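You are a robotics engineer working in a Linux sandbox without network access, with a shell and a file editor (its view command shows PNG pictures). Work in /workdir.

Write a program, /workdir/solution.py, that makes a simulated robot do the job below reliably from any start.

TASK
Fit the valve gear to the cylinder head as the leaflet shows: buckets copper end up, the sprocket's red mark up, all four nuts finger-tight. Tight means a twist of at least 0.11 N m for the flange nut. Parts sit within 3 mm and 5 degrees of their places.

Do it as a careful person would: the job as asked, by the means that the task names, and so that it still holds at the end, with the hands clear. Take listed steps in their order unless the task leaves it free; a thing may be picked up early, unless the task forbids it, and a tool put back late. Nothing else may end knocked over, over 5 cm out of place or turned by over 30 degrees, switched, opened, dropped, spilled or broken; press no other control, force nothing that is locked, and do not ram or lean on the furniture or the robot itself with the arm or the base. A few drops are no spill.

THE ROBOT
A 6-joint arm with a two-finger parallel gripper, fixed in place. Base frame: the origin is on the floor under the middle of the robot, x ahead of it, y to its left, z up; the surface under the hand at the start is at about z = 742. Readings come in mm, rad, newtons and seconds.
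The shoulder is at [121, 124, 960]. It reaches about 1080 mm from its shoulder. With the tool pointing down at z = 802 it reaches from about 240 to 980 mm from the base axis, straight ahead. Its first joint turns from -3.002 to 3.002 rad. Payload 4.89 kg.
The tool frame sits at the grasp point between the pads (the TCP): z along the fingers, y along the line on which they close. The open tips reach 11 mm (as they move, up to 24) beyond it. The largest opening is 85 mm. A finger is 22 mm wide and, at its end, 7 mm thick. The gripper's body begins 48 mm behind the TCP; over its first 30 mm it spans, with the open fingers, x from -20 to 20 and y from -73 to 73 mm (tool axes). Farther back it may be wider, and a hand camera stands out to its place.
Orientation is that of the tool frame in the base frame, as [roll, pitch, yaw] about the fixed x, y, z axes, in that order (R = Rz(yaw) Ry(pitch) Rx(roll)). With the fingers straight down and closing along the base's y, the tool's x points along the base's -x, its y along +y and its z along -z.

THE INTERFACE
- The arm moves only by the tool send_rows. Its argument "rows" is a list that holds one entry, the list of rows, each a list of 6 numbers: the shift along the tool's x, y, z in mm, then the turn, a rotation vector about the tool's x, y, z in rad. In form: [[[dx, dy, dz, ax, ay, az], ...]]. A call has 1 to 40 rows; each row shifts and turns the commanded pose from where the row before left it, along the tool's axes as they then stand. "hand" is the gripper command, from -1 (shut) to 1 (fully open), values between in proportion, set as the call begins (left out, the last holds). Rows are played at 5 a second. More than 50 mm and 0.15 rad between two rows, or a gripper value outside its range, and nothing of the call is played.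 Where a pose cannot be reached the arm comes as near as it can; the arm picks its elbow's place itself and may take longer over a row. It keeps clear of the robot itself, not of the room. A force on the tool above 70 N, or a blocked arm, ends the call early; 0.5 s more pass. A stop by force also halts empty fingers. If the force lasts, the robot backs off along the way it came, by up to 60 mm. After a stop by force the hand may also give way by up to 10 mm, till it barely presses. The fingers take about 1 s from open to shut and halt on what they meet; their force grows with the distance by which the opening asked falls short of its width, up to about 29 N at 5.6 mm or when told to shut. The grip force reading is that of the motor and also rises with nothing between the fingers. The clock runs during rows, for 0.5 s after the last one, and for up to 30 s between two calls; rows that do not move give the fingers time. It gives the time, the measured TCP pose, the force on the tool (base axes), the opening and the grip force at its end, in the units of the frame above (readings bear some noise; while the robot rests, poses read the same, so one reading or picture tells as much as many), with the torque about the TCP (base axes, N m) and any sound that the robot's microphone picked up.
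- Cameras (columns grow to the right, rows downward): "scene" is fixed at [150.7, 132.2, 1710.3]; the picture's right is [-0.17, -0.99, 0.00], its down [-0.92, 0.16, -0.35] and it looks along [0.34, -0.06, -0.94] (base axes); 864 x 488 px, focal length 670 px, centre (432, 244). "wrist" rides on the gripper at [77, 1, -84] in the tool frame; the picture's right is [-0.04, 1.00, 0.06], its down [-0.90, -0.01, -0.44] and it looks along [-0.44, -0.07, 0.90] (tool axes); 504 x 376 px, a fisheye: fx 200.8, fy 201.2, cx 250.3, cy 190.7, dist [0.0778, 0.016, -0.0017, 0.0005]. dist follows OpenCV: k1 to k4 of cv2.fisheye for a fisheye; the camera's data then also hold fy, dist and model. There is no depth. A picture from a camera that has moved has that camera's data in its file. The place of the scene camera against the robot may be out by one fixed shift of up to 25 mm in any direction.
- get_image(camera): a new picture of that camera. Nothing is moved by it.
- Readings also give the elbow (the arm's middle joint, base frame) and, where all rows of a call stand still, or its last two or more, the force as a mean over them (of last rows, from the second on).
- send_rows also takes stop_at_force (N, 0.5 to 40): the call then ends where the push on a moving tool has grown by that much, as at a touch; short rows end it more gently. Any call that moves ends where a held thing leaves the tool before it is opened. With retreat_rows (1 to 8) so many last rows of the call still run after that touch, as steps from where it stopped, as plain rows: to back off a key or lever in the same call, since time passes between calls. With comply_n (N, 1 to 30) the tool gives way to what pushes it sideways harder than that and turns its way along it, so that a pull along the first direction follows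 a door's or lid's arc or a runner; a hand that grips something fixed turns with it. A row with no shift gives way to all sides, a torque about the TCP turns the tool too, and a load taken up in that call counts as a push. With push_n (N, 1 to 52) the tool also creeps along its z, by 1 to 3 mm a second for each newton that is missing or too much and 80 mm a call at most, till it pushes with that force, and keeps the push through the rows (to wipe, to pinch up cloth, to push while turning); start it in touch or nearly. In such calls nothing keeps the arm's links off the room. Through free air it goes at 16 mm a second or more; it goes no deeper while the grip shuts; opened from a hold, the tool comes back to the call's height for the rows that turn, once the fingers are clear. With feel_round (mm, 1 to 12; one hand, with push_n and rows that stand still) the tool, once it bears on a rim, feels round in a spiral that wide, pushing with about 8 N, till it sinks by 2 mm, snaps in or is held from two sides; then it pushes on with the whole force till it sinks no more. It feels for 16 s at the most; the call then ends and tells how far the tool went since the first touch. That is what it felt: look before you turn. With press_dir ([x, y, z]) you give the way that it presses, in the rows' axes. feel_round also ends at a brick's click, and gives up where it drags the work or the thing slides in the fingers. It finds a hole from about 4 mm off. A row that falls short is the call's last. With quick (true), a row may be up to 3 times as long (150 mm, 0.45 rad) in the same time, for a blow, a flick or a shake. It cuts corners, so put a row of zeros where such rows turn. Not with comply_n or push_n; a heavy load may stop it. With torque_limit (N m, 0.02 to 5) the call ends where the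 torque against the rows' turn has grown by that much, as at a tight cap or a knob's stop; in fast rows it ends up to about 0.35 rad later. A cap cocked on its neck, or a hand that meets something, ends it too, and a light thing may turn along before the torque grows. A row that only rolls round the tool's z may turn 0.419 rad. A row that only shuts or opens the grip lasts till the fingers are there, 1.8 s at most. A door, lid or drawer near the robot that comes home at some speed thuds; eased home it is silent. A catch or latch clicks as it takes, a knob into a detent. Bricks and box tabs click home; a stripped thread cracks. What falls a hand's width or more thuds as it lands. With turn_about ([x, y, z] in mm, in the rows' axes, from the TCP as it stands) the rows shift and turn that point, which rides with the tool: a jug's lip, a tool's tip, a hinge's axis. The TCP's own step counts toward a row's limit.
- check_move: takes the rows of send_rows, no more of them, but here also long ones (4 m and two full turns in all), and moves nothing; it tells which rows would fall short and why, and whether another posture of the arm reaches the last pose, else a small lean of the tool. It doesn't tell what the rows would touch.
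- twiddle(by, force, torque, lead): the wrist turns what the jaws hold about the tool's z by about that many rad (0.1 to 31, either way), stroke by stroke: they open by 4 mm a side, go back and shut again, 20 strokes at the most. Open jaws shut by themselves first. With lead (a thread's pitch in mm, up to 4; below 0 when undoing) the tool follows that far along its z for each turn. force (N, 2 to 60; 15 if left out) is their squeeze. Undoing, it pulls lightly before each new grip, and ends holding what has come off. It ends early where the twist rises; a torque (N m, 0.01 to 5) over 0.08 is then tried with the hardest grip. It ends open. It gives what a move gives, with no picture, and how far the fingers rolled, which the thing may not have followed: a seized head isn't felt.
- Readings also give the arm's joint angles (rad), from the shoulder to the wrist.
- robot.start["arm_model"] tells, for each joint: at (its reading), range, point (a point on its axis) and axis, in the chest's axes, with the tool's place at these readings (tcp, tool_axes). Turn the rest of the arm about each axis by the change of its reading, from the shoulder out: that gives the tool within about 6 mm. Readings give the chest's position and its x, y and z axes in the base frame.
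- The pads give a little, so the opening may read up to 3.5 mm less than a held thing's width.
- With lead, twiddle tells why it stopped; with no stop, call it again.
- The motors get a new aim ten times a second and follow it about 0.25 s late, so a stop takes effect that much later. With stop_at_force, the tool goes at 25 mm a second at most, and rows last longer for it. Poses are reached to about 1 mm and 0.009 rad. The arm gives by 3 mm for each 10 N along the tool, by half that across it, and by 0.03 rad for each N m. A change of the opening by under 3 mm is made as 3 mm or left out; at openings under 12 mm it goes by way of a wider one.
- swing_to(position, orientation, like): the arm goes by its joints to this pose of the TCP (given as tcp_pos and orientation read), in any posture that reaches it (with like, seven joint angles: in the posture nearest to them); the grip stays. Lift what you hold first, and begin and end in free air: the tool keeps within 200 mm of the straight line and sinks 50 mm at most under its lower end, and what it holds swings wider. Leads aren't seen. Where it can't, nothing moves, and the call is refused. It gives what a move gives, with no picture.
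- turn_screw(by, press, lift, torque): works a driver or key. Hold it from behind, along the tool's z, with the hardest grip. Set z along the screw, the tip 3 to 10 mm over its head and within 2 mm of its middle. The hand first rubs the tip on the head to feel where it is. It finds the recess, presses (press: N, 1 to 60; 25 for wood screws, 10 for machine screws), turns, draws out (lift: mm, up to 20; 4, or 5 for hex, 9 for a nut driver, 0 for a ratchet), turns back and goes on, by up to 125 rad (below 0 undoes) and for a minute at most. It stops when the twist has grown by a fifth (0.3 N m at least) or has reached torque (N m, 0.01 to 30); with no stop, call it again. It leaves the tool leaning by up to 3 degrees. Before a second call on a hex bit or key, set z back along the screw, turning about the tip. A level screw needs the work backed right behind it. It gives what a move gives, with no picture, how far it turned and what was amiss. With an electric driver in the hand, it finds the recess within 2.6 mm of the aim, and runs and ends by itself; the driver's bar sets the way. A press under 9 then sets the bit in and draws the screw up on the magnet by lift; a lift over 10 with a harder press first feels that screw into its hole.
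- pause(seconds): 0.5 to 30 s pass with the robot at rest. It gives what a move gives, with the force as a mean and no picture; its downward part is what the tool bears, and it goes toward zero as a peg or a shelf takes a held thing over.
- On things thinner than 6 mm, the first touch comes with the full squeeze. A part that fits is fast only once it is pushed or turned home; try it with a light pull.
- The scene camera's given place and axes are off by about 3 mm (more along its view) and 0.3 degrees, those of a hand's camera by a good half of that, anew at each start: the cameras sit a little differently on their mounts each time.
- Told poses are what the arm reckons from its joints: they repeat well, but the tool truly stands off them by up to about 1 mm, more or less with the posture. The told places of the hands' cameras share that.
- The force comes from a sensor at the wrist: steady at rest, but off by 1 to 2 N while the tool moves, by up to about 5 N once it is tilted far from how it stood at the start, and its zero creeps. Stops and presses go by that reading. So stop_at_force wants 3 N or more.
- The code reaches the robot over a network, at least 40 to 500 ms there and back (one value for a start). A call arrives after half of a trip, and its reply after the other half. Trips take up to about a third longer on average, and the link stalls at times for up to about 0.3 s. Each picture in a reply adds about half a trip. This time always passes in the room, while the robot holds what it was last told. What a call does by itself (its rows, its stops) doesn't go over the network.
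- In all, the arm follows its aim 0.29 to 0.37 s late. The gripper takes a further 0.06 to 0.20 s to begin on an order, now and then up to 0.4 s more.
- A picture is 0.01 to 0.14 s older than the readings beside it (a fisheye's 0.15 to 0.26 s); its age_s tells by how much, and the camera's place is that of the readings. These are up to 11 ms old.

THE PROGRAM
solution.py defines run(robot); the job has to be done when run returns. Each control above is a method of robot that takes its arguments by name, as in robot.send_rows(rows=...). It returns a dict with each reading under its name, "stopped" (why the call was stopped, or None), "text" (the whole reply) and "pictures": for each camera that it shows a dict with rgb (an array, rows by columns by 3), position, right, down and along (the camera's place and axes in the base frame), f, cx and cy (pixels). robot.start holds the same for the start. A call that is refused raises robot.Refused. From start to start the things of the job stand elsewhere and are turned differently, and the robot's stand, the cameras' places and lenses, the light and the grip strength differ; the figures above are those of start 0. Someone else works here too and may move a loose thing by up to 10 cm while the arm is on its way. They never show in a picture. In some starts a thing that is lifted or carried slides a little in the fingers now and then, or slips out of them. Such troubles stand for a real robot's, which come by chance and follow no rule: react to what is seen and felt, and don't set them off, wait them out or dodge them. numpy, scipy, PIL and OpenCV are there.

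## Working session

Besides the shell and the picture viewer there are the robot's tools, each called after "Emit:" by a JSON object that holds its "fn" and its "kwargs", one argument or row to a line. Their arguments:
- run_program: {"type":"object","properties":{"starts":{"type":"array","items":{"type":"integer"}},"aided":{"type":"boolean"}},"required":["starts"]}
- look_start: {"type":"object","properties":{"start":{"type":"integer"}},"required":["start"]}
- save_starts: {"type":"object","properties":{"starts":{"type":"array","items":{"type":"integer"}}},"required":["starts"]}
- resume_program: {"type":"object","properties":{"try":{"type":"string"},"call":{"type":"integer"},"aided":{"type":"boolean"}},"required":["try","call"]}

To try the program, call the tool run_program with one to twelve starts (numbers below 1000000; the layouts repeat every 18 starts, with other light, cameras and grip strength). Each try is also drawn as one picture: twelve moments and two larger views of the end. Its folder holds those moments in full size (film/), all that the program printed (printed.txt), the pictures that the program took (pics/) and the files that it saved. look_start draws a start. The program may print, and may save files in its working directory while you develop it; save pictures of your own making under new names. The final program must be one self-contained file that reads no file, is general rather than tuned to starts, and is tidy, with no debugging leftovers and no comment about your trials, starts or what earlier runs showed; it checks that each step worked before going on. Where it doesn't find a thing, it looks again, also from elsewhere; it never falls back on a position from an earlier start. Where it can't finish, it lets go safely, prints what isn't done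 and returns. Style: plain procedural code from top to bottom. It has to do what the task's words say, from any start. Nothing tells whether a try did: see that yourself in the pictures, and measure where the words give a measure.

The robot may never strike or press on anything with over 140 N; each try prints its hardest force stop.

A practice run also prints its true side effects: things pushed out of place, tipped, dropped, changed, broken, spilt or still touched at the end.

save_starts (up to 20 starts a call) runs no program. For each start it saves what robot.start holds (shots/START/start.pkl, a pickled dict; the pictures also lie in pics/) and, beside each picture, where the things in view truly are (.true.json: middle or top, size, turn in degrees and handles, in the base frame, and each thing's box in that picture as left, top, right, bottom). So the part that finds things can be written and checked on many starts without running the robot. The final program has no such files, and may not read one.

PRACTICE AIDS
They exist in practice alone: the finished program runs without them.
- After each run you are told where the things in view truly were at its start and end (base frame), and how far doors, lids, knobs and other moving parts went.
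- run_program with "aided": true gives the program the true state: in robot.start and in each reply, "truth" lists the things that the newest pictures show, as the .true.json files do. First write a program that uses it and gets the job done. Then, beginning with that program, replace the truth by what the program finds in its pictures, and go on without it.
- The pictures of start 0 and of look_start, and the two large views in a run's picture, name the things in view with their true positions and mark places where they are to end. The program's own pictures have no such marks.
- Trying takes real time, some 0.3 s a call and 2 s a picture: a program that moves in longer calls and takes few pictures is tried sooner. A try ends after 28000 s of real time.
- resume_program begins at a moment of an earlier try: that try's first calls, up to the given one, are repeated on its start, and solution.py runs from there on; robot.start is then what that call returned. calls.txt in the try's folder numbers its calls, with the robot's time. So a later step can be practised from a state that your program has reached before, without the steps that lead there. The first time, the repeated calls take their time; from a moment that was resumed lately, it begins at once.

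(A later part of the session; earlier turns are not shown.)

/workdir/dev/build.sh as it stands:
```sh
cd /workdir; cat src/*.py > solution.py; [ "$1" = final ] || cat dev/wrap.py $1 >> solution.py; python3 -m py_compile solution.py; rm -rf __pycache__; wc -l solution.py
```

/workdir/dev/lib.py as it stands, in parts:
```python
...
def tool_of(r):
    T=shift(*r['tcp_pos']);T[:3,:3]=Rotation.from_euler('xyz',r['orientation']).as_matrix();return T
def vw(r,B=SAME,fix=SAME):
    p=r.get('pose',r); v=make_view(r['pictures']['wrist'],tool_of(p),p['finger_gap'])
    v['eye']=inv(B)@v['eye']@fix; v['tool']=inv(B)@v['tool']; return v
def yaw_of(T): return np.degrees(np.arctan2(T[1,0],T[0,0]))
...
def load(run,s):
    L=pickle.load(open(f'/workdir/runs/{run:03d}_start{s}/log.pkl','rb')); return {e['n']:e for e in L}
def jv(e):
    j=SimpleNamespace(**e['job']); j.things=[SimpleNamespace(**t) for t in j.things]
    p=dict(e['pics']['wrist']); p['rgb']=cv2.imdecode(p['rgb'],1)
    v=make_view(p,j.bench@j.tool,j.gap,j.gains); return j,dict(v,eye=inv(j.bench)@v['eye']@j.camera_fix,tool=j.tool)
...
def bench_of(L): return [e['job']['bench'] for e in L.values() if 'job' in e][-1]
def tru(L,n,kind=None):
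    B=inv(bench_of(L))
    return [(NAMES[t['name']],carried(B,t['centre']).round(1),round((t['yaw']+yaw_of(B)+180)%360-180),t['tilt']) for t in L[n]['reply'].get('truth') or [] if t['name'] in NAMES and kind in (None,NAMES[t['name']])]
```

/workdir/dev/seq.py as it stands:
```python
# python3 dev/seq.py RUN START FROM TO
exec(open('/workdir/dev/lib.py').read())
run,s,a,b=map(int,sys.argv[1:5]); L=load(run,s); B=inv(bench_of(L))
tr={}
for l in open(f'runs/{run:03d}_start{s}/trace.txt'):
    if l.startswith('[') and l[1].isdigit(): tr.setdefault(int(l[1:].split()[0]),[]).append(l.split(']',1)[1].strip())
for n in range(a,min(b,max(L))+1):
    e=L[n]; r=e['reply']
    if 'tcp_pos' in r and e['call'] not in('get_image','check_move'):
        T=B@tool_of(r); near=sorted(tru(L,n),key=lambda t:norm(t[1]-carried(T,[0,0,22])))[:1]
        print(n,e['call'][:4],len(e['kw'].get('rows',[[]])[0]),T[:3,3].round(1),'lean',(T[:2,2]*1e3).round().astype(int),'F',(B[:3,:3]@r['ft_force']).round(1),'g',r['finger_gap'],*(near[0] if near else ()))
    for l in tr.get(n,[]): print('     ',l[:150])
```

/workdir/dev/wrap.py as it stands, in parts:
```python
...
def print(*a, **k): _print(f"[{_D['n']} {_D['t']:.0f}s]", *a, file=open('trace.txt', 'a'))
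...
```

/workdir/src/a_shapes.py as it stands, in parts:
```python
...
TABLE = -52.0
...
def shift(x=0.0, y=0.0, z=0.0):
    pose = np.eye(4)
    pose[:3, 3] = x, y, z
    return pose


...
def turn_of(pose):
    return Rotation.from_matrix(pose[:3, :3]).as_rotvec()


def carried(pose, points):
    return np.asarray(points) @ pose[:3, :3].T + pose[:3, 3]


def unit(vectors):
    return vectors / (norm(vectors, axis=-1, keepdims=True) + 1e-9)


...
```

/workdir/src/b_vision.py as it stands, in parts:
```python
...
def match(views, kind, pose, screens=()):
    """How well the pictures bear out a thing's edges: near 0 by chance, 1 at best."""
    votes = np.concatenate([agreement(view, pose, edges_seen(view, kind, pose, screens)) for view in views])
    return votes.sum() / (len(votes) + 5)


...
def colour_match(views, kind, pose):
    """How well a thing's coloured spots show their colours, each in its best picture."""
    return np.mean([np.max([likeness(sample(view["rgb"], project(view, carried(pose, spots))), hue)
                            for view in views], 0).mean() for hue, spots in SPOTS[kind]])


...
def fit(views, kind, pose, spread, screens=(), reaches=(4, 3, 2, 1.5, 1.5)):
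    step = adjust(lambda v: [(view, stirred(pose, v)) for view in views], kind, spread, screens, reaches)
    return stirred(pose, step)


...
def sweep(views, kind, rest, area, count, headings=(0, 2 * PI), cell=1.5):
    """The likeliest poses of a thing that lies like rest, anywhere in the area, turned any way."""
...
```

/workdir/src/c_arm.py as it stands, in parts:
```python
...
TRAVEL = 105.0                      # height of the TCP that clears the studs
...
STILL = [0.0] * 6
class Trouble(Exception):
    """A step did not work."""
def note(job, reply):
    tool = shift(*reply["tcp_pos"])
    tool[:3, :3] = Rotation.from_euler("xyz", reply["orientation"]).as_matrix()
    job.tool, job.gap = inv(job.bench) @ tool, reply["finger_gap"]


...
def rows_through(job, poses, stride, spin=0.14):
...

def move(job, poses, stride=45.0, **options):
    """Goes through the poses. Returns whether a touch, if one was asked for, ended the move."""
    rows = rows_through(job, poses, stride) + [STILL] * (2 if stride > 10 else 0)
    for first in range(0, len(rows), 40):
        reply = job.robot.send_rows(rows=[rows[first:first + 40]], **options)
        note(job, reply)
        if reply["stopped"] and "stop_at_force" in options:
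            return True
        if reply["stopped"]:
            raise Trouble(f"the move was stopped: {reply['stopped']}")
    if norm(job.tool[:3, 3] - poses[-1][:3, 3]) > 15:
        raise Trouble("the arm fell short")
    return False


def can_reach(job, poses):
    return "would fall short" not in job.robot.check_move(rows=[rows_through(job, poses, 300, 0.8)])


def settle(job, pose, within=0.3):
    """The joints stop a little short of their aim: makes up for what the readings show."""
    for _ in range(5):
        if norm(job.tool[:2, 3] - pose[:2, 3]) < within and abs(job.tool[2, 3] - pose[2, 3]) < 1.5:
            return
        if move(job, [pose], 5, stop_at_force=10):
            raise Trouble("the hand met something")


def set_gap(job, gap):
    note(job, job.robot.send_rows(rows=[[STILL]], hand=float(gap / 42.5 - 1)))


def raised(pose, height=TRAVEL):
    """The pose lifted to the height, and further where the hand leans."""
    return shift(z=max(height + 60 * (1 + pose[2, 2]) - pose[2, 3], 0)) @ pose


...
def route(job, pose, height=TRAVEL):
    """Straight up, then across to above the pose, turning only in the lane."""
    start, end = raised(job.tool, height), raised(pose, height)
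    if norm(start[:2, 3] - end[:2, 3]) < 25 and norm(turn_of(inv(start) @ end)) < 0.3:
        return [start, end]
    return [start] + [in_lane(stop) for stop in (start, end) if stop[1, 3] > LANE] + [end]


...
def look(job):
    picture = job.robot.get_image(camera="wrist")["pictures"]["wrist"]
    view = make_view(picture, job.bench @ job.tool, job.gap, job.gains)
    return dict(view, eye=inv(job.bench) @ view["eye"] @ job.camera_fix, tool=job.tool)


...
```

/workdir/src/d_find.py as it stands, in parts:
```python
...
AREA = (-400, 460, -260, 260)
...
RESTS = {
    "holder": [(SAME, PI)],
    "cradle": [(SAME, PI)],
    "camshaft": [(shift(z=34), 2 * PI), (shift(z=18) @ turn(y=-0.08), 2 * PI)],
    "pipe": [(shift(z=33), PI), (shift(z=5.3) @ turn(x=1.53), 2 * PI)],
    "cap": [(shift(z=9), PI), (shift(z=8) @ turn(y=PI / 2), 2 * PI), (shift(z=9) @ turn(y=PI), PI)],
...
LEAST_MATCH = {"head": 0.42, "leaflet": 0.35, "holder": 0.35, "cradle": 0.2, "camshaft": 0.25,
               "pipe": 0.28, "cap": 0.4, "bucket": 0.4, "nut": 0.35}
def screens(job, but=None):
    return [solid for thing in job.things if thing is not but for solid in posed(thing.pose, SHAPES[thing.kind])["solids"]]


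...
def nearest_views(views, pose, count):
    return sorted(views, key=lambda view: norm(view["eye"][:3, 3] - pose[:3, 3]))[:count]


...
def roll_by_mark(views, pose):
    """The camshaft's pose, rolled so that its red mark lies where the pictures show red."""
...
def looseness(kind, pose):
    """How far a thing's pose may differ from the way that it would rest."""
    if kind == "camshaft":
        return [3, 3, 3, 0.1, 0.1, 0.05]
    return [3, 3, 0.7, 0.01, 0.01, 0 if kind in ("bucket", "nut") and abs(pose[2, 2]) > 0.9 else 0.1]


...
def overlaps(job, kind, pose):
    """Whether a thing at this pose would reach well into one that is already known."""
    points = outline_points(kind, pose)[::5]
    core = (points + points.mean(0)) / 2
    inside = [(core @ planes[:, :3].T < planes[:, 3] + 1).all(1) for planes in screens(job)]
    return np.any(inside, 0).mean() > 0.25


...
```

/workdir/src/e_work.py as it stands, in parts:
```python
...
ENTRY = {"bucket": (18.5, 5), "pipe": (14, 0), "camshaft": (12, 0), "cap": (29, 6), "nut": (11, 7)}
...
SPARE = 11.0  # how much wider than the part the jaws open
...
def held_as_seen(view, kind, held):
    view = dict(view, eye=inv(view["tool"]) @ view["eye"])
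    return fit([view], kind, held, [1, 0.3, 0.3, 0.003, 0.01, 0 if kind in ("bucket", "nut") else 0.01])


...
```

```bash
cd /workdir && python3 dev/seq.py 11 27 120 139 | cut -c1-150; python3 dev/seq.py 11 22 103 114 | cut -c1-150; python3 dev/seq.py 11 33 123 130 | cut -c1-150;  python3 dev/seq.py 11 23 139 154 | cut -c1-150 | head -12; python3 - <<'E'
exec(open('/workdir/dev/lib.py').read())
L=load(11,23)
for n in (140,143,147,153): print(tru(L,n,'camshaft'))
E
```

```text
121 send 3 [-125.8   36.     8. ] lean [2 0] F [0.3 0.1 0.3] g 37.5 bucket [-123.1   35.5  -32.2] -41 0
122 send 1 [-126.1   34.7    8. ] lean [3 8] F [ 0.1 -0.   0.4] g 37.5 bucket [-123.1   35.5  -32.2] -41 0
123 send 1 [-124.8   35.6    8. ] lean [3 8] F [ 0.6 -0.2  0.7] g 37.5 bucket [-123.1   35.5  -32.2] -41 0
124 send 1 [-126.    35.6    8.2] lean [11 -2] F [0.1 0.3 0.4] g 37.5 bucket [-123.1   35.5  -32.2] -41 0
125 send 1 [-125.1   35.6    8.1] lean [2 8] F [ 0.3 -0.2 -0. ] g 37.5 bucket [-123.1   35.5  -32.2] -41 0
126 send 7 [-126.    35.6  -10.9] lean [0 0] F [0.6 0.2 0.7] g 37.5 bucket [-123.1   35.5  -32.2] -41 0
127 send 1 [-126.    35.6  -10.9] lean [0 0] F [0.4 0.3 1.2] g 26.0 bucket [-123.1   35.5  -32.2] -41 0
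      held_as_seen bucket at [ 0.18 -0.03 26.38] d [-0.39 -0.03 -0.01] turn [-0.   0.1  0. ] m 0.45 gap 26.0
129 send 30 [74.7 -0.6 52. ] lean [7 0] F [ 0.1 -0.2  0.1] g 26.0 bucket [71.6 -0.4 30.8] 139 1
      held_as_seen bucket at [ 0.26 -0.04 26.41] d [ 0.08 -0.02  0.03] turn [-0.  -0.1  0. ] m 0.68 gap 26.0
131 send 3 [74.7 -0.4 42.4] lean [-2  2] F [0.  0.1 0. ] g 26.0 bucket [71.6 -0.4 21.8] 139 0
132 send 1 [75.7  0.4 41.6] lean [-2  2] F [-0.1  0.1  0.7] g 26.0 bucket [73.1  0.9 20.8] 139 0
133 send 1 [75.6  0.3 41.6] lean [-2  2] F [0.1 0.3 0.5] g 26.0 bucket [73.1  0.9 20.8] 139 0
134 send 1 [74.9 -0.2 42.1] lean [ 5 -9] F [0.2 0.6 0.3] g 26.0 bucket [71.6 -0.4 20.8] 139 1
135 send 1 [75.  -0.3 41.9] lean [-2  2] F [0.1 0.2 0.4] g 26.0 bucket [71.6 -0.4 20.8] 139 0
136 send 8 [75.1  0.3 34.9] lean [-2  1] F [0.1 0.1 1.2] g 26.0 bucket [72.4  0.3 13.8] 139 0
      stop: stopped in row 7: the force on the tool changed by as much a F [0.0, -0.2, 1.2] gap 26.0
      put bucket head [-0.03  0.02] touched True short 8.5 off [-0.1  0.2]
137 send 1 [75.1  0.3 34.9] lean [-2  1] F [ 0.1 -0.1  0.9] g 34.5 bucket [79.4 -0.1  8.8] 131 42
138 send 3 [74.7 -0.3 46.9] lean [-2  1] F [0.2 0.2 0.1] g 34.5 bucket [79.4 -0.1  8.8] 131 42
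139 send 4 [ 75.   -0.5 105.2] lean [-2  1] F [-0.1  0.  -0.1] g 34.5 bucket [79.4 -0.1  8.8] 131 42
103 send 1 [-167.7   80.9  -13.1] lean [-3  4] F [-0.4 -0.1  0.3] g 26.0 bucket [-168.5   79.2  -37.7] -46 0
      held_as_seen bucket at [ 0.4  -0.22 25.87] d [ 0.28 -0.22  0.1 ] turn [-0.   0.1  0. ] m 0.72 gap 26.0
105 send 20 [24.9  0.2 51.9] lean [8 1] F [-0.8 -0.4 -0.4] g 26.0 bucket [22.8  0.4 20.1] -136 1
      held_as_seen bucket at [ 2.91  0.03 26.01] d [2.52 0.25 0.14] turn [-0. -0.  0.] m 0.42 gap 26.0
107 send 3 [27.2  0.4 44. ] lean [-5  6] F [-3.9 -1.5  5.1] g 26.0 bucket [25.   0.8 13.1] -137 2
108 send 1 [27.   0.2 43.7] lean [-6 -2] F [-7.3 -1.5 11.5] g 26.0 bucket [25.   0.8 12.1] -137 1
109 send 1 [26.7  0.2 43.5] lean [ 1 -3] F [-10.8  -1.3  16.1] g 26.0 bucket [24.2  0.2 12.1] -137 1
110 send 1 [26.5  0.1 43.4] lean [-1  6] F [-13.   -3.2  19.4] g 26.0 bucket [24.2  0.2 12.1] -137 1
111 send 1 [27.5  0.5 43. ] lean [-1 -2] F [-14.   -3.3  22.7] g 26.0 bucket [25.   0.8 12.1] -137 2
112 send 9 [29.2  0.2 34.5] lean [ 3 -2] F [-6.5  2.8 -2.1] g 26.0 bucket [24.8 -0.6  5.1] -139 8
      stop: stopped in row 3: the force on the tool changed by as much a F [6.2, 3.4, -2.1] gap 26.0
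      put bucket head [-0.1   0.05] touched True short 8.5 off [1.35 0.21]
113 send 1 [29.2  0.2 34.6] lean [ 1 -2] F [-0.8 -0.5 -0.2] g 34.5 bucket [23.4 -0.4 -3.9] -141 0
114 send 3 [30.4 -1.3 46.1] lean [11 -8] F [-3.6  0.1 -1.9] g 34.5 bucket [23.4 -0.4 -3.9] -141 0
123 send 1 [-205.1 -145.    20.6] lean [-2  0] F [-0.2 -2.2  1.3] g 12.3 pipe [-204.8 -145.2  -18. ] 1 0
      held_as_seen pipe at [-0.43  0.02 39.29] d [-0.29  0.02 -0.01] turn [0.  0.1 0.2] m 0.45 gap 12.3
125 send 14 [-3.5 48.  79.3] lean [ 7 -3] F [-0.4 -0.4  0.3] g 12.1 pipe [-2.9 47.8 40.6] 2 1
      held_as_seen pipe at [-0.52  0.01 39.27] d [-0.08 -0.01 -0.02] turn [-0.   0.1  0.1] m 0.70 gap 12.1
127 send 2 [-1.  45.2 70.6] lean [-4 -3] F [-0.4 -0.2  0.7] g 12.1 pipe [-0.9 45.5 32.6] 0 0
128 send 1 [-0.6 44.8 69.6] lean [9 4] F [-0.2 -0.5  0.5] g 12.1 pipe [-0.2 44.8 31.6] 1 1
129 send 8 [-0.6 43.8 65.7] lean [7 4] F [-0.5 -1.1 -0.2] g 12.1 pipe [ 0.4 44.  27.6] 1 1
      stop: stopped in row 5: the force on the tool changed by as much a F [-0.5, 1.1, -0.2] gap 12.1
      put pipe head [-0.11  0.51] touched True short 11.4 off [ 0.14 -1.02]
130 send 1 [-0.6 43.8 65.8] lean [7 4] F [-0.7 -0.7  0.2] g 20.0 pipe [ 0.4 44.  15.6] 1 0
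139 send 1 [ -19.5 -155.3    0.4] lean [-1  4] F [-0.1 -2.5  0.2] g 14.7 camshaft [ -14.2 -155.2  -17.6] 0 0
      held_as_seen camshaft at [-5.67 -0.05 18.09] d [-0.13 -0.05 -0.1 ] turn [ 0.  -0.3  0.2] m 0.58 gap 14.7
141 send 10 [ -9.3 -91.2 105.4] lean [1 1] F [ 0.3 -0.3  0.1] g 0.0 camshaft [ -13.4 -154.6  -17.6] 0 42
      stop: stopped in row 5: the held thing left the tool; the commande F [-0.4, -0.1, 0.1] gap 0.0
      the move was stopped: stopped in row 5: the held thing left the tool; the commanded pose is now the measured one
142 send 1 [ -9.3 -91.2 105.4] lean [1 1] F [ 0.3 -0.3 -0.2] g 10.1 camshaft [ -13.4 -154.6  -17.6] 0 42
143 send 14 [290.7 -70.3 146.5] lean [-2 -7] F [0.3 0.2 0.2] g 10.1 cap [189.6 -53.2 -42.4] 166 0
145 send 6 [289.3  80.7 148. ] lean [0 5] F [ 0.2 -0.5  0.1] g 10.1 cap [189.6 -53.2 -42.4] 166 0
147 send 8 [ 40.  100.5 147. ] lean [-2  2] F [ 0.2 -0.2  0.1] g 10.1 pipe [-1.3 44.  15.9] 179 0
149 send 8 [-209.8   88.9  146.3] lean [1 0] F [0.3 0.2 0. ] g 10.1 bucket [-75.3   0.6  -3.2] -5 0
151 send 6 [-209.6  -69.9  146.7] lean [1 0] F [ 0.6 -0.   0.3] g 10.1 bucket [-75.3   0.6  -3.2] -5 0
153 send 8 [ 40.  -79.9 147.3] lean [1 0] F [-0.1 -0.2  0.4] g 10.1 bucket [24.3  0.5 -3.2] 64 0Traceback (most recent call last):
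  File "<stdin>", line 1, in <module>
  File "<string>", line 4, in <module>
ModuleNotFoundError: No module named 'g'
```

```bash
cd /workdir
python3 - <<'E'
import re
p='/workdir/src/c_arm.py'; s=open(p).read()
old=s[s.index('def move(job'):s.index('def can_reach')]
new='''def play(job, rows, **options):
    """Sends the rows. Returns whether a touch, if one was asked for, ended them."""
    for first in range(0, len(rows), 40):
        reply = job.robot.send_rows(rows=[rows[first:first + 40]], **options)
        note(job, reply)
        if reply["stopped"] and "as much as was asked" in reply["stopped"]:
            return True
        if reply["stopped"]:
            raise Trouble(reply["stopped"])
    return False


def move(job, poses, stride=45.0, **options):
    play(job, rows_through(job, poses, stride) + [STILL] * 2, **options)
    if norm(job.tool[:3, 3] - poses[-1][:3, 3]) > 15:
        raise Trouble("the arm fell short")


def creep(job, way, stride, force):
    """Shifts the hand without turning it. Returns whether it met that force."""
    count = int(norm(way) / stride) + 1
    return play(job, [[*(np.array(way) @ job.tool[:3, :3] / count).tolist(), 0, 0, 0]] * count, stop_at_force=force)


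'''
s=s.replace(old,new)
old=s[s.index('def settle'):s.index('def set_gap')]
new='''def settle(job, pose, point):
    """The arm stops a little off its aim: brings a point of the tool frame right over its place."""
    for within in (0.4, 0.45, 0.5, 0.6, 0.7, 0.8):
        miss = carried(pose - job.tool, point) * [1, 1, 0]
        if norm(miss) < within:
            return
        if creep(job, miss - 0.25 * unit(miss), 5, 8):
            raise Trouble("the hand met something")


'''
s=s.replace(old,new); open(p,'w').write(s)
E
cat > dev/x1.py <<'E'

def pick(job, thing, way):
    kind, pose, solids = thing.kind, way.pose, screens(job, thing)
    move(job, route(job, pose @ way.grip), hand=(way.width + SPARE) / 42.5 - 1)
    views = []
    for height in (None, 30):
        if height:
            move(job, [shift(z=height) @ pose @ way.grip], 25)
        views.append(look(job))
        pose = fit(views, kind, pose, looseness(kind, pose), solids)
        if match(views[-1:], kind, pose, solids) < LEAST_MATCH[kind]:
            raise Trouble(f"the {kind} is not where it was")
    thing.pose = pose
    move(job, [shift(z=22) @ pose @ way.grip], 5)
    settle(job, pose @ way.grip, (0,0,20))
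    if creep(job, (0,0,(pose @ way.grip - job.tool)[2,3]), 3, 6):
        raise Trouble(f"the fingers met something beside the {kind}")
    set_gap(job, 0)
    if abs(job.gap - way.width + 0.4) > 2:
        raise Trouble(f"the jaws did not close on the {kind}")
    held = inv(way.grip)
    held[[0, 2], 3] = (inv(job.tool) @ pose)[[0, 2], 3]
    return held_as_seen(look(job), kind, held)
_O=[(2,0),(-2.5,0),(0,2),(2.5,-2),(0,0),(-1.2,0),(0,-3)]; _K=[0]
def put(job, thing, way, held):
    kind = thing.kind
    entry, release = ENTRY[kind]
    tool = way.goal @ inv(held)
    move(job, route(job, tool, 135 if kind == "pipe" else TRAVEL) + [shift(z=entry + 16) @ tool])
    held = held_as_seen(look(job), kind, held)
    _K[0]+=1; off=_O[(_K[0]+int(abs(job.bench[0,3])))%7]
    tool = way.goal @ inv(held) @ shift(*off)
    move(job, [shift(z=entry + 5) @ tool], 5)
    settle(job, tool, (0,0,35))
    touched = creep(job, (0,0,tool[2,3]+release-4*(kind=='nut')-job.tool[2,3]), 1, 4)
    print("put", kind, off, "touched", touched, "height", round(job.tool[2, 3] - tool[2, 3], 1), 'of', entry)
    if touched:
        r=job.robot.send_rows(rows=[[STILL]*2], push_n=9, feel_round=4); note(job,r)
        print("   felt", "height", round(job.tool[2, 3] - tool[2, 3], 1), 'moved', (inv(tool)@job.tool)[:2,3].round(1), r['ft_force'], r['text'].split(']]')[-1][:200])
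    set_gap(job, way.width + 8)
    move(job, [shift(z=12) @ job.tool], 5)
    move(job, [raised(job.tool)])
    thing.pose = way.goal
E
sh dev/build.sh dev/x1.py
```

```text
1009 solution.py
```

Emit:
{"fn": "run_program", "kwargs": {
  "starts": [26,35,29,33],
  "aided": true
}}

```text
start 26: the program ran to its end; ended at 512 s after 317 calls; force stops 0; side effects: none; picture: runs/012_start26/film.png
truly, at the start (base frame, mm): tappet bucket middle [481.0, -309.0, 763.0], turned 110.0 degrees; tappet bucket middle [359.0, -381.0, 763.0], turned -173.0 degrees; tappet bucket middle [627.0, -275.0, 763.0], turned 31.0 degrees; tappet bucket middle [568.0, -369.0, 763.0], turned -82.0 degrees; camshaft middle [299.0, -338.0, 784.0], turned -130.0 degrees; bearing cap middle [107.0, -591.0, 759.0], turned -106.0 degrees; bearing cap middle [237.0, -546.0, 759.0], turned -136.0 degrees; oil pipe middle [430.0, -198.0, 783.0], turned -130.0 degrees; flange nut middle [253.0, -484.0, 757.0], turned -19.0 degrees; flange nut middle [120.0, -508.0, 757.0], turned -126.0 degrees; flange nut middle [274.0, -676.0, 757.0], turned -133.0 degrees; flange nut middle [402.0, -588.0, 757.0], turned -100.0 degrees; valve gear leaflet middle [617.0, -606.0, 882.0], turned -128.0 degrees; large yellow gear middle [557.0, -125.0, 757.0], turned -176.0 degrees; pillar nut middle [708.0, -205.0, 757.0], turned -102.0 degrees
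truly, at the end (base frame, mm): tappet bucket middle [425.0, -429.0, 797.0], turned 107.0 degrees; tappet bucket middle [457.0, -391.0, 797.0], turned 98.0 degrees; tappet bucket middle [393.0, -467.0, 797.0], turned -56.0 degrees; tappet bucket middle [361.0, -505.0, 797.0], turned -165.0 degrees; camshaft middle [401.0, -457.0, 823.0], turned -130.0 degrees; bearing cap middle [441.0, -410.0, 833.0], turned -130.0 degrees; bearing cap middle [377.0, -487.0, 833.0], turned -130.0 degrees; oil pipe middle [442.0, -477.0, 817.0], turned -129.0 degrees; flange nut middle [459.0, -425.0, 856.0], turned -11.0 degrees; flange nut middle [423.0, -394.0, 856.0], turned -70.0 degrees; flange nut middle [358.0, -471.0, 856.0], turned -88.0 degrees; flange nut middle [402.0, -588.0, 757.0], turned -100.0 degrees; valve gear leaflet middle [617.0, -606.0, 882.0], turned -128.0 degrees; scrap tray middle [166.0, -767.0, 765.0], turned -103.0 degrees; large yellow gear middle [557.0, -125.0, 757.0], turned -176.0 degrees

start 35: the program ran to its end; ended at 498 s after 295 calls; force stops 0; side effects: none; picture: runs/012_start35/film.png
truly, at the start (base frame, mm): tappet bucket middle [522.0, -190.0, 759.0], turned -129.0 degrees; tappet bucket middle [509.0, -299.0, 759.0], turned -109.0 degrees; tappet bucket middle [629.0, -242.0, 759.0], turned -161.0 degrees; tappet bucket middle [653.0, -295.0, 759.0], turned 63.0 degrees; camshaft middle [338.0, -327.0, 779.0], turned -132.0 degrees; bearing cap middle [296.0, -582.0, 754.0], turned 36.0 degrees; bearing cap middle [215.0, -517.0, 754.0], turned -156.0 degrees; oil pipe middle [473.0, -191.0, 778.0], turned -132.0 degrees; flange nut middle [512.0, -523.0, 752.0], turned -37.0 degrees; flange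 nut middle [222.0, -615.0, 752.0], turned -96.0 degrees; flange nut middle [443.0, -604.0, 752.0], turned -60.0 degrees; flange nut middle [388.0, -634.0, 752.0], turned -97.0 degrees
truly, at the end (base frame, mm): tappet bucket middle [394.0, -496.0, 793.0], turned 124.0 degrees; tappet bucket middle [494.0, -384.0, 793.0], turned -119.0 degrees; tappet bucket middle [461.0, -422.0, 793.0], turned 103.0 degrees; tappet bucket middle [428.0, -459.0, 793.0], turned -29.0 degrees; camshaft middle [437.0, -449.0, 819.0], turned -132.0 degrees; bearing cap middle [411.0, -478.0, 828.0], turned 47.0 degrees; bearing cap middle [478.0, -403.0, 828.0], turned -132.0 degrees; oil pipe middle [478.0, -469.0, 812.0], turned 48.0 degrees; flange nut middle [429.0, -493.0, 852.0], turned -11.0 degrees; flange nut middle [460.0, -387.0, 852.0], turned -35.0 degrees; flange nut middle [393.0, -461.0, 852.0], turned -13.0 degrees; flange nut middle [496.0, -419.0, 852.0], turned -72.0 degrees; valve gear leaflet middle [636.0, -616.0, 878.0], turned -137.0 degrees; scrap tray middle [208.0, -716.0, 760.0], turned -113.0 degrees; large yellow gear middle [579.0, -131.0, 752.0], turned -105.0 degrees; pillar nut middle [734.0, -208.0, 752.0], turned -131.0 degrees

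start 29: the program ran to its end; ended at 527 s after 303 calls; force stops 0; side effects: none; picture: runs/012_start29/film.png
truly, at the start (base frame, mm): tappet bucket middle [439.0, -267.0, 757.0], turned -41.0 degrees; tappet bucket middle [351.0, -308.0, 757.0], turned 3.0 degrees; tappet bucket middle [631.0, -483.0, 757.0], turned 34.0 degrees; tappet bucket middle [540.0, -329.0, 757.0], turned 49.0 degrees; camshaft middle [263.0, -432.0, 762.0], turned -120.0 degrees; bearing cap middle [367.0, -686.0, 752.0], turned -94.0 degrees; bearing cap middle [243.0, -623.0, 752.0], turned -11.0 degrees; oil pipe middle [505.0, -257.0, 776.0], turned -137.0 degrees; flange nut middle [319.0, -569.0, 750.0], turned -12.0 degrees; flange nut middle [383.0, -444.0, 750.0], turned -172.0 degrees; flange nut middle [542.0, -367.0, 750.0], turned -52.0 degrees; flange nut middle [303.0, -691.0, 750.0], turned 173.0 degrees; large red gear middle [649.0, -165.0, 750.0], turned -147.0 degrees; large blue gear middle [748.0, -99.0, 750.0], turned -113.0 degrees; chain sprocket middle [753.0, -190.0, 751.0], turned -138.0 degrees; large yellow gear middle [688.0, -283.0, 750.0], turned -152.0 degrees
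truly, at the end (base frame, mm): tappet bucket middle [471.0, -485.0, 791.0], turned -158.0 degrees; tappet bucket middle [508.0, -452.0, 791.0], turned -67.0 degrees; tappet bucket middle [397.0, -553.0, 791.0], turned -58.0 degrees; tappet bucket middle [434.0, -519.0, 791.0], turned -18.0 degrees; camshaft middle [444.0, -510.0, 817.0], turned -137.0 degrees; bearing cap middle [415.0, -536.0, 826.0], turned -138.0 degrees; bearing cap middle [490.0, -468.0, 826.0], turned 43.0 degrees; oil pipe middle [483.0, -534.0, 810.0], turned 43.0 degrees; flange nut middle [399.0, -519.0, 850.0], turned -78.0 degrees; flange nut middle [506.0, -486.0, 850.0], turned 162.0 degrees; flange nut middle [473.0, -451.0, 850.0], turned 21.0 degrees; flange nut middle [432.0, -554.0, 850.0], turned -138.0 degrees; valve gear leaflet middle [579.0, -744.0, 876.0], turned -137.0 degrees; scrap tray middle [142.0, -752.0, 758.0], turned -177.0 degrees; large yellow gear middle [688.0, -283.0, 750.0], turned -152.0 degrees; pillar nut middle [762.0, -289.0, 750.0], turned -115.0 degrees

start 33: the program ran to its end; ended at 651 s after 345 calls; force stops 0; side effects: none; picture: runs/012_start33/film.png
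truly, at the start (base frame, mm): tappet bucket middle [587.0, -355.0, 754.0], turned -109.0 degrees; tappet bucket middle [531.0, -180.0, 754.0], turned -137.0 degrees; tappet bucket middle [706.0, -265.0, 754.0], turned -48.0 degrees; tappet bucket middle [629.0, -416.0, 754.0], turned -31.0 degrees; camshaft middle [353.0, -358.0, 775.0], turned -132.0 degrees; bearing cap middle [295.0, -545.0, 750.0], turned 25.0 degrees; bearing cap middle [407.0, -810.0, 750.0], turned 90.0 degrees; oil pipe middle [488.0, -222.0, 774.0], turned -132.0 degrees; flange nut middle [152.0, -518.0, 748.0], turned 158.0 degrees; flange nut middle [377.0, -428.0, 748.0], turned 86.0 degrees; flange nut middle [147.0, -575.0, 748.0], turned -158.0 degrees; flange nut middle [234.0, -523.0, 748.0], turned -156.0 degrees; filter cover middle [4.0, -722.0, 776.0], turned -160.0 degrees; sealing collar middle [-1.0, -828.0, 745.0], turned -139.0 degrees; scrap tray middle [218.0, -775.0, 756.0], turned -165.0 degrees
truly, at the end (base frame, mm): tappet bucket middle [476.0, -454.0, 800.0], turned 161.0 degrees; tappet bucket middle [444.0, -490.0, 788.0], turned 55.0 degrees; tappet bucket middle [652.0, -282.0, 754.0], turned -43.0 degrees; tappet bucket middle [510.0, -416.0, 788.0], turned -119.0 degrees; camshaft middle [352.0, -360.0, 775.0], turned -132.0 degrees; bearing cap middle [494.0, -434.0, 824.0], turned 48.0 degrees; bearing cap middle [426.0, -509.0, 824.0], turned 48.0 degrees; oil pipe middle [493.0, -501.0, 808.0], turned 48.0 degrees; flange nut middle [511.0, -450.0, 847.0], turned -132.0 degrees; flange nut middle [409.0, -493.0, 847.0], turned 91.0 degrees; flange nut middle [476.0, -418.0, 847.0], turned -132.0 degrees; flange nut middle [445.0, -525.0, 847.0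], turned -132.0 degrees; valve gear leaflet middle [635.0, -633.0, 874.0], turned -127.0 degrees; scrap tray middle [218.0, -775.0, 756.0], turned -165.0 degrees; large yellow gear middle [611.0, -213.0, 748.0], turned -85.0 degrees; pillar nut middle [757.0, -253.0, 748.0], turned -146.0 degrees
```

```bash
cd /workdir && for s in 26 35 29 33; do grep -h -A1 "] put.*True" runs/012_start$s/trace.txt | grep -v '^--' | paste - - | sed -E 's/\[[0-9]+ ([0-9]+s)\] +felt/\1/; s/touched True//; s/ +/ /g' | cut -c1-250; grep -h "put.*False" runs/012_start$s/trace.txt | sed -E 's/.*put//; s/touched False//' | tr '\n' ';'; echo; done | sed -E 's/\| feeling round: //; s/the tool //g' | cut -c1-190; python3 dev/ev.py 12 | cut -c1-170
```

```text
[45 76s] put bucket (2.5, -2) height 18.7 of 18.5	[46 82s] stop: stopped in row 2: it sank and bears again, or is held from t F [0.0, -1.0, 1.5] gap 25.9
[70 111s] put bucket (0, 0) height 16.5 of 18.5	[71 117s] stop: stopped in row 2: it sank and bears again, or is held from t F [0.3, 0.1, 0.8] gap 25.6
[112 178s] put bucket (0, -3) height 18.5 of 18.5	[113 184s] stop: stopped in row 2: it sank and bears again, or is held from t F [-0.2, -0.4, -0.6] gap 25.6
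[134 213s] put pipe (2, 0) height 11.7 of 14	231s height -1.0 moved [-1.1 -0.4] [3.7, 2.1, 6.2] 
[156 263s] put camshaft (-2.5, 0) height 3.3 of 12	[157 270s] stop: stopped in row 2: it sank and bears again, or is held from t F [1.2, -1.6, -4.8] gap 14.8
[175 295s] put cap (0, 2) height 27.9 of 29	[176 304s] stop: stopped in row 2: it sank and bears again, or is held from t F [1.0, 0.6, 0.6] gap 16.0
[211 350s] put cap (2.5, -2) height 30.0 of 29	[212 357s] stop: stopped in row 2: it sank and bears again, or is held from t F [-0.2, -0.3, 1.0] gap 16.0
[235 388s] put nut (0, 0) height 8.3 of 11	[236 394s] stop: stopped in row 2: it sank and bears again, or is held from t F [1.2, -0.4, 0.3] gap 12.8
[255 418s] put nut (-1.2, 0) height 7.4 of 11	[256 425s] stop: stopped in row 2: it sank and bears again, or is held from t F [-0.1, 0.0, 0.6] gap 12.8
[273 448s] put nut (0, -3) height 12.1 of 11	[274 457s] stop: stopped in row 2: it sank and bears again, or is held from t F [-0.2, 0.4, 0.2] gap 14.4
 bucket (-1.2, 0)  height 4.1 of 18.5;
[50 85s] put bucket (0, 0) height 16.1 of 18.5	[51 92s] stop: stopped in row 2: it sank and bears again, or is held from t F [1.1, -0.3, 1.1] gap 25.6
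[96 158s] put bucket (0, -3) height 18.2 of 18.5	[97 163s] stop: stopped in row 2: it sank and bears again, or is held from t F [0.6, -1.3, 0.4] gap 25.6
[124 201s] put bucket (2, 0) height 17.7 of 18.5	[125 207s] stop: stopped in row 2: it sank and bears again, or is held from t F [0.0, -0.3, 0.4] gap 25.6
[145 240s] put pipe (-2.5, 0) height 13.4 of 14	[146 246s] stop: stopped in row 2: it sank and bears again, or is held from t F [0.4, 0.1, -0.3] gap 12.0
[165 276s] put camshaft (0, 2) height 2.4 of 12	[166 289s] stop: stopped in row 2: it sank and bears again, or is held from t F [-0.1, -0.5, -2.6] gap 14.8
[183 315s] put cap (2.5, -2) height 29.7 of 29	[184 322s] stop: stopped in row 2: it sank and bears again, or is held from t F [1.1, 0.2, 1.4] gap 16.0
[222 377s] put nut (-1.2, 0) height 11.9 of 11	[223 383s] stop: stopped in row 2: it sank and bears again, or is held from t F [1.3, -0.9, 0.1] gap 14.8
[245 411s] put nut (0, -3) height 11.8 of 11	[246 419s] stop: stopped in row 2: it sank and bears again, or is held from t F [0.5, -0.1, -0.2] gap 12.7
[266 448s] put nut (2, 0) height 12.3 of 11	[267 455s] stop: stopped in row 2: it sank and bears again, or is held from t F [0.3, 0.6, -0.9] gap 13.1
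[290 484s] put nut (-2.5, 0) height 12.2 of 11	[291 493s] stop: stopped in row 2: it sank and bears again, or is held from t F [0.3, -1.1, 0.3] gap 12.7
 bucket (-1.2, 0)  height 5.0 of 18.5; cap (0, 0)  height 5.5 of 29;
[65 116s] put bucket (0, -3) height 18.3 of 18.5	[66 124s] stop: stopped in row 2: it sank and bears again, or is held from t F [0.9, 0.7, 0.0] gap 25.6
[83 150s] put bucket (2, 0) height 17.9 of 18.5	[84 156s] stop: stopped in row 2: it sank and bears again, or is held from t F [0.2, 0.3, -0.3] gap 26.0
[124 221s] put bucket (-2.5, 0) height 17.5 of 18.5	[125 225s] stop: stopped in row 2: it sank and bears again, or is held from t F [0.5, 0.8, 0.8] gap 25.6
[143 258s] put pipe (0, 2) height 12.8 of 14	[144 262s] stop: stopped in row 2: it sank and bears again, or is held from t F [0.5, 0.9, -0.4] gap 12.0
[165 296s] put camshaft (2.5, -2) height 8.4 of 12	[166 303s] stop: stopped in row 2: it sank and bears again, or is held from t F [-0.1, -0.1, -2.7] gap 14.5
[229 402s] put nut (0, -3) height 12.4 of 11	[230 410s] stop: stopped in row 2: it sank and bears again, or is held from t F [0.1, 0.5, -0.2] gap 14.7
[255 442s] put nut (2, 0) height 11.5 of 11	[256 448s] stop: stopped in row 2: it sank and bears again, or is held from t F [0.9, 0.1, 0.3] gap 12.8
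[275 477s] put nut (-2.5, 0) height 11.6 of 11	[276 485s] stop: stopped in row 2: it sank and bears again, or is held from t F [0.1, 0.6, 0.1] gap 12.8
[298 514s] put nut (0, 2) height 12.2 of 11	[299 522s] stop: stopped in row 2: it sank and bears again, or is held from t F [-0.2, -0.7, 0.0] gap 12.8
 bucket (-1.2, 0)  height 4.1 of 18.5; cap (0, 0)  height 5.1 of 29; cap (-1.2, 0)  height 5.2 of 29;
[46 88s] put bucket (0, -3) height 18.1 of 18.5	[47 95s] stop: stopped in row 2: it sank and bears again, or is held from t F [0.2, -0.1, 1.0] gap 25.5
[65 126s] put bucket (2, 0) height 17.8 of 18.5	[66 135s] stop: stopped in row 2: it sank and bears again, or is held from t F [0.6, 0.8, 1.7] gap 26.0
[85 171s] put bucket (-2.5, 0) height 18.0 of 18.5	[86 174s] stop: stopped in row 2: it sank and bears again, or is held from t F [-0.3, 0.8, 1.7] gap 26.0
[170 326s] put pipe (0, 2) height 14.1 of 14	[171 331s] stop: stopped in row 2: it sank and bears again, or is held from t F [-0.3, 0.7, 1.1] gap 12.1
[239 453s] put cap (2.5, -2) height 29.2 of 29	[240 460s] stop: stopped in row 2: it sank and bears again, or is held from t F [-0.3, 0.0, 0.4] gap 16.1
[282 529s] put nut (-1.2, 0) height 11.2 of 11	[283 536s] stop: stopped in row 2: it sank and bears again, or is held from t F [0.4, 0.3, 1.3] gap 12.8
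[302 566s] put nut (0, -3) height 12.3 of 11	[303 575s] stop: stopped in row 2: it sank and bears again, or is held from t F [0.4, 1.1, 1.5] gap 12.8
[321 602s] put nut (2, 0) height 11.4 of 11	[322 610s] stop: stopped in row 2: it sank and bears again, or is held from t F [-0.1, -0.2, 1.1] gap 14.3
[340 638s] put nut (-2.5, 0) height 11.6 of 11	[341 646s] stop: stopped in row 2: it sank and bears again, or is held from t F [0.6, 0.1, 0.9] gap 12.8
 cap (0, 0)  height 5.8 of 29;
== start 26 grip 36.7
  [157] lift 6 slide camshaft [-0.8  0.2 -0.2] tilt 1 5 stopped
      stopped in row 2: it sank and bears again, or is held from two sides; the commanded pose i
      stopped in row 2: it sank and bears again, or is held from two sides; the commanded pose i
      stopped in row 2: it sank and bears again, or is held from two sides; the commanded pose i
      stopped in row 2: it sank and bears again, or is held from two sides; the commanded pose i
      stopped in row 2: it sank and bears again, or is held from two sides; the commanded pose i
      [185 314s] the cap is not where it was
      stopped in row 2: it sank and bears again, or is held from two sides; the commanded pose i
      stopped in row 2: it sank and bears again, or is held from two sides; the commanded pose i
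      stopped in row 2: it sank and bears again, or is held from two sides; the commanded pose i
      stopped in row 2: it sank and bears again, or is held from two sides; the commanded pose i
      [278 462s] no nut is to be seen
      [291 478s] no nut is to be seen
      [304 495s] no nut is to be seen
      [317 512s] a nut could not be fitted
== start 29 grip 23.8
  [66] lift 2 slide bucket [ 0.6 -0.  -1.2] tilt 0 8 stopped
  [158] lift 6 slide camshaft [-0.2  0.1 -0.5] tilt 12 0 
  [166] lift 6 slide camshaft [ 0.3 -0.1  0.3] tilt 0 12 stopped
  [256] lift 10 slide nut [-1.7  0.6 -1.6] tilt 0 0 stopped
      stopped in row 2: it sank and bears again, or is held from two sides; the commanded pose i
      stopped in row 2: it sank and bears again, or is held from two sides; the commanded pose i
      [93 168s] the bucket is not where it was
      stopped in row 2: it sank and bears again, or is held from two sides; the commanded pose i
      stopped in row 2: it sank and bears again, or is held from two sides; the commanded pose i
      stopped in row 2: it sank and bears again, or is held from two sides; the commanded pose i
      stopped in row 2: it sank and bears again, or is held from two sides; the commanded pose i
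      stopped in row 2: it sank and bears again, or is held from two sides; the commanded pose i
      stopped in row 2: it sank and bears again, or is held from two sides; the commanded pose i
      stopped in row 2: it sank and bears again, or is held from two sides; the commanded pose i
== start 33 grip 36.4
  [66] lift 2 slide bucket [ 0.6 -1.  -0.5] tilt 0 10 stopped
  [100] lift 4 DROP bucket from [-318.   46.  -13.] tool [-177.   28.  105.] stopped in row 9:  of 21 -> (array([-252.7,   18.5,  -38.3]), 69, 0)
  [126] lift 5 DROP bucket from [-253.   20.  -13.] tool [-194.   17.  105.] stopped in row 6:  of 19 -> (array([-269.1,   17.4,  -38.3]), 89, 90)
  [186] lift 7 DROP camshaft from [ -20. -155.   -0.] tool [ -13. -112.  105.] stopped in row 5:  of 10 -> None
      stopped in row 2: it sank and bears again, or is held from two sides; the commanded pose i
      stopped in row 2: it sank and bears again, or is held from two sides; the commanded pose i
      stopped in row 2: it sank and bears again, or is held from two sides; the commanded pose i
      [100 197s] stopped in row 9: the held thing left the tool; the commanded pose is now the m
      [126 242s] stopped in row 6: the held thing left the tool; the commanded pose is now the m
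      [139 261s] no bucket is to be seen
      [152 287s] a bucket could not be fitted
      stopped in row 2: it sank and bears again, or is held from two sides; the commanded pose i
      [186 356s] stopped in row 5: the held thing left the tool; the commanded pose is now the m
      [199 375s] no camshaft is to be seen
      [212 400s] no camshaft is to be seen
      [225 425s] a camshaft could not be fitted
      stopped in row 2: it sank and bears again, or is held from two sides; the commanded pose i
      stopped in row 2: it sank and bears again, or is held from two sides; the commanded pose i
      stopped in row 2: it sank and bears again, or is held from two sides; the commanded pose i
      stopped in row 2: it sank and bears again, or is held from two sides; the commanded pose i
      stopped in row 2: it sank and bears again, or is held from two sides; the commanded pose i
== start 35 grip 44.6
  [125] lift 4 slide bucket [0.5 0.5 0.5] tilt 0 3 stopped
      stopped in row 2: it sank and bears again, or is held from two sides; the commanded pose i
      stopped in row 2: it sank and bears again, or is held from two sides; the commanded pose i
      stopped in row 2: it sank and bears again, or is held from two sides; the commanded pose i
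      stopped in row 2: it sank and bears again, or is held from two sides; the commanded pose i
      stopped in row 2: it sank and bears again, or is held from two sides; the commanded pose i
      stopped in row 2: it sank and bears again, or is held from two sides; the commanded pose i
      stopped in row 2: it sank and bears again, or is held from two sides; the commanded pose i
      stopped in row 2: it sank and bears again, or is held from two sides; the commanded pose i
      stopped in row 2: it sank and bears again, or is held from two sides; the commanded pose i
      stopped in row 2: it sank and bears again, or is held from two sides; the commanded pose i
```

```bash
cd /workdir && cat > dev/t9.py <<'E'
exec(open('/workdir/dev/lib.py').read())
for s,R in ((18,list(range(245,248))+list(range(294,300))),(29,range(209,213)),(35,range(209,212))):
    L=load(11,s);B=inv(bench_of(L))
    for n in R:
        r=L[n]['reply'];T=B@tool_of(r);nut=sorted(tru(L,n,'nut'),key=lambda t:norm(t[1]-carried(T,[0,0,22])))[0]
        print(s,n,r['t'],nut[1][2],nut[2],r['finger_gap'],r['text'].split(']]')[-1].replace('\n',' ')[:200])
for s in (18,20,22,24,25,26,29,32,33,35):
    L=load(11,s); seq=[]
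    for n in L:
        c=tru(L,n,'camshaft')
        if c and c[0][1][2]>15 and c[0][1][2]<24 and (not seq or seq[-1][1]!=c[0][3]): seq.append((n,c[0][3]))
    B=inv(bench_of(L))
    pn={tuple(carried(B,t['centre']).round()[:2].tolist()+t['size']) for e in L.values() for t in e['reply'].get('truth') or [] if t['name']=='pillar nut'}
    print(s,seq,pn)
E
python3 dev/t9.py | cut -c1-250
```

```text
18 245 417.7 50.7 -101 21.1  fingers rolled: 18.5 strokes: 7
18 246 478.8 47.7 79 21.5  fingers rolled: 15.708 strokes: 6
18 247 543.9 47.7 -120 21.5  fingers rolled: 7.522 strokes: 8 stopped: the twist at the wrist rose to the torque asked for
18 294 849.0 50.8 130 21.1  fingers rolled: 18.675 strokes: 7
18 295 910.4 47.8 -51 21.1  fingers rolled: 15.708 strokes: 6
18 296 974.5 47.8 120 21.5  fingers rolled: 12.584 strokes: 7
18 297 1045.8 47.8 120 21.5  fingers rolled: 5.969 strokes: 8
18 298 1111.2 47.8 119 21.5  fingers rolled: 16.598 strokes: 8
18 299 1173.5 47.8 119 21.5  fingers rolled: 12.409 strokes: 7
29 209 385.5 51.3 -159 23.1  fingers rolled: 18.5 strokes: 7
29 210 445.0 48.3 20 21.2  fingers rolled: 15.708 strokes: 6
29 211 524.3 47.3 155 21.2  fingers rolled: 7.313 strokes: 11
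29 212 580.1 47.3 154 21.6  fingers rolled: 2.025 strokes: 8 stopped: the twist at the wrist rose to the torque asked for
35 209 374.0 50.9 109 22.4  fingers rolled: 18.675 strokes: 7
35 210 435.7 47.9 -68 22.4  fingers rolled: 15.708 strokes: 6
35 211 469.8 46.9 88 22.0  fingers rolled: 3.526 strokes: 4 stopped: the twist at the wrist rose to the torque asked for
18 [(178, 1), (179, 0)] {(-374.0, 60.0, 17.0, 17.0, 14.0), (-434.0, 62.0, 17.0, 17.0, 14.0)}
20 [(152, 10), (153, 16)] {(-360.0, 73.0, 17.0, 17.0, 14.0), (-432.0, 55.0, 17.0, 17.0, 14.0)}
22 [(177, 0)] {(-425.0, 61.0, 17.0, 17.0, 14.0), (-367.0, 71.0, 17.0, 17.0, 14.0)}
24 [(154, 1), (155, 5)] {(-444.0, 64.0, 17.0, 17.0, 14.0), (-356.0, 64.0, 17.0, 17.0, 14.0)}
25 [(161, 1), (294, 0), (295, 1)] {(-433.0, 73.0, 17.0, 17.0, 14.0), (-372.0, 70.0, 17.0, 17.0, 14.0)}
26 [(154, 0), (155, 2)] {(-379.0, 73.0, 17.0, 17.0, 14.0), (-434.0, 71.0, 17.0, 17.0, 14.0)}
29 [(152, 0), (153, 1)] {(-421.0, 57.0, 17.0, 17.0, 14.0), (-372.0, 52.0, 17.0, 17.0, 14.0)}
32 [(153, 1)] {(-373.0, 53.0, 17.0, 17.0, 14.0), (-437.0, 67.0, 17.0, 17.0, 14.0)}
33 [(149, 0)] {(-360.0, 76.0, 17.0, 17.0, 14.0), (-443.0, 67.0, 17.0, 17.0, 14.0)}
35 [(148, 0)] {(-421.0, 73.0, 17.0, 17.0, 14.0), (-367.0, 61.0, 17.0, 17.0, 14.0)}
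```

```bash
cd /workdir && for s in 26 35 29 33; do grep -h -E "\] put.*True|felt" runs/012_start$s/trace.txt | paste - - | sed -E 's/.*put ([a-z]+).*felt height ([-0-9.]+) moved (\[[^]]*\]).*/\1 \2/' | tr '\n' ';'; echo; done; cat > dev/t9.py <<'E'
exec(open('/workdir/dev/lib.py').read())
for s,n in ((26,46),(26,135),(33,66),(26,236)):
    r=load(12,s)[n]['reply']; print(r['text'].split(']]')[-1].replace('\n',' | ')[:300])
# camshaft miss
L=load(11,23); E=[jv(L[n]) for n in range(143,155) if 'pics' in L[n]]; V=[v for j,v in E]; job=E[0][0]
job.things=[t for t in job.things if not t.loose]; print([t.kind for t in job.things])
for rest,span in RESTS['camshaft']:
    for pose in sweep(V,'camshaft',shift(z=TABLE)@rest,AREA,3,(0,span),2.0):
        near=nearest_views(V,pose,3); p=fit(near,'camshaft',roll_by_mark(near,pose),looseness('camshaft',pose),screens(job))
        print(pose[:3,3],round(yaw_of(pose)),overlaps(job,'camshaft',pose),p[:3,3],np.degrees(turn_of(p)),match(near,'camshaft',p,screens(job)).round(2),colour_match(near,'camshaft',p).round(2))
E
python3 dev/t9.py | cut -c1-350
```

```text
bucket 3.6;bucket 4.3;bucket 3.6;pipe -1.0;camshaft 0.7;cap 0.3;cap 3.6;nut 8.0;nut 7.1;nut 7.0;
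bucket 3.2;bucket 3.5;bucket 3.2;pipe -0.4;camshaft -0.2;cap 0.8;nut 7.6;nut 7.3;nut 7.5;nut 7.6;
bucket 8.1;bucket 3.7;bucket 3.6;pipe -0.1;camshaft 0.0;nut 6.5;nut 6.8;nut 6.7;nut 7.0;
bucket 4.5;bucket 10.3;bucket 3.8;pipe -0.1;cap -1.1;nut 6.8;nut 7.7;nut 6.8;nut 7.4;
 | stopped in row 2: it sank and bears again, or is held from two sides; the commanded pose is now the measured one

 | stopped in row 2: it sank and bears again, or is held from two sides; the commanded pose is now the measured one
 | stopped in row 2: it sank and bears again, or is held from two sides; the commanded pose is now the measured one
['head', 'holder', 'cradle', 'pipe', 'bucket', 'bucket', 'bucket', 'bucket']
[ -24. -154.  -18.] 0 False [ -23.97 -154.83  -18.22] [-42.22   0.24   0.08] 0.45 0.68
[ 52. -36. -18.] -91 True [ 52.76 -36.55 -14.36] [ 32.95 -33.19 -86.15] 0.11 0.0
[ 78. -10. -18.] -91 True [ 78.14 -11.22 -18.55] [ 34.16 -33.94 -86.65] 0.1 0.0
[  2.  -2. -34.] 0 True [ -0.07  -2.97 -34.57] [-42.07  -7.41  -1.79] 0.34 0.0
[ 16. -52. -34.] 80 True [ 16.49 -51.16 -36.99] [107.18  87.28  44.35] 0.08 0.23
[ -24. -174.  -34.] 83 False [ -24.39 -173.06  -35.15] [-127.98 -114.4    -7.87] 0.13 0.0
```

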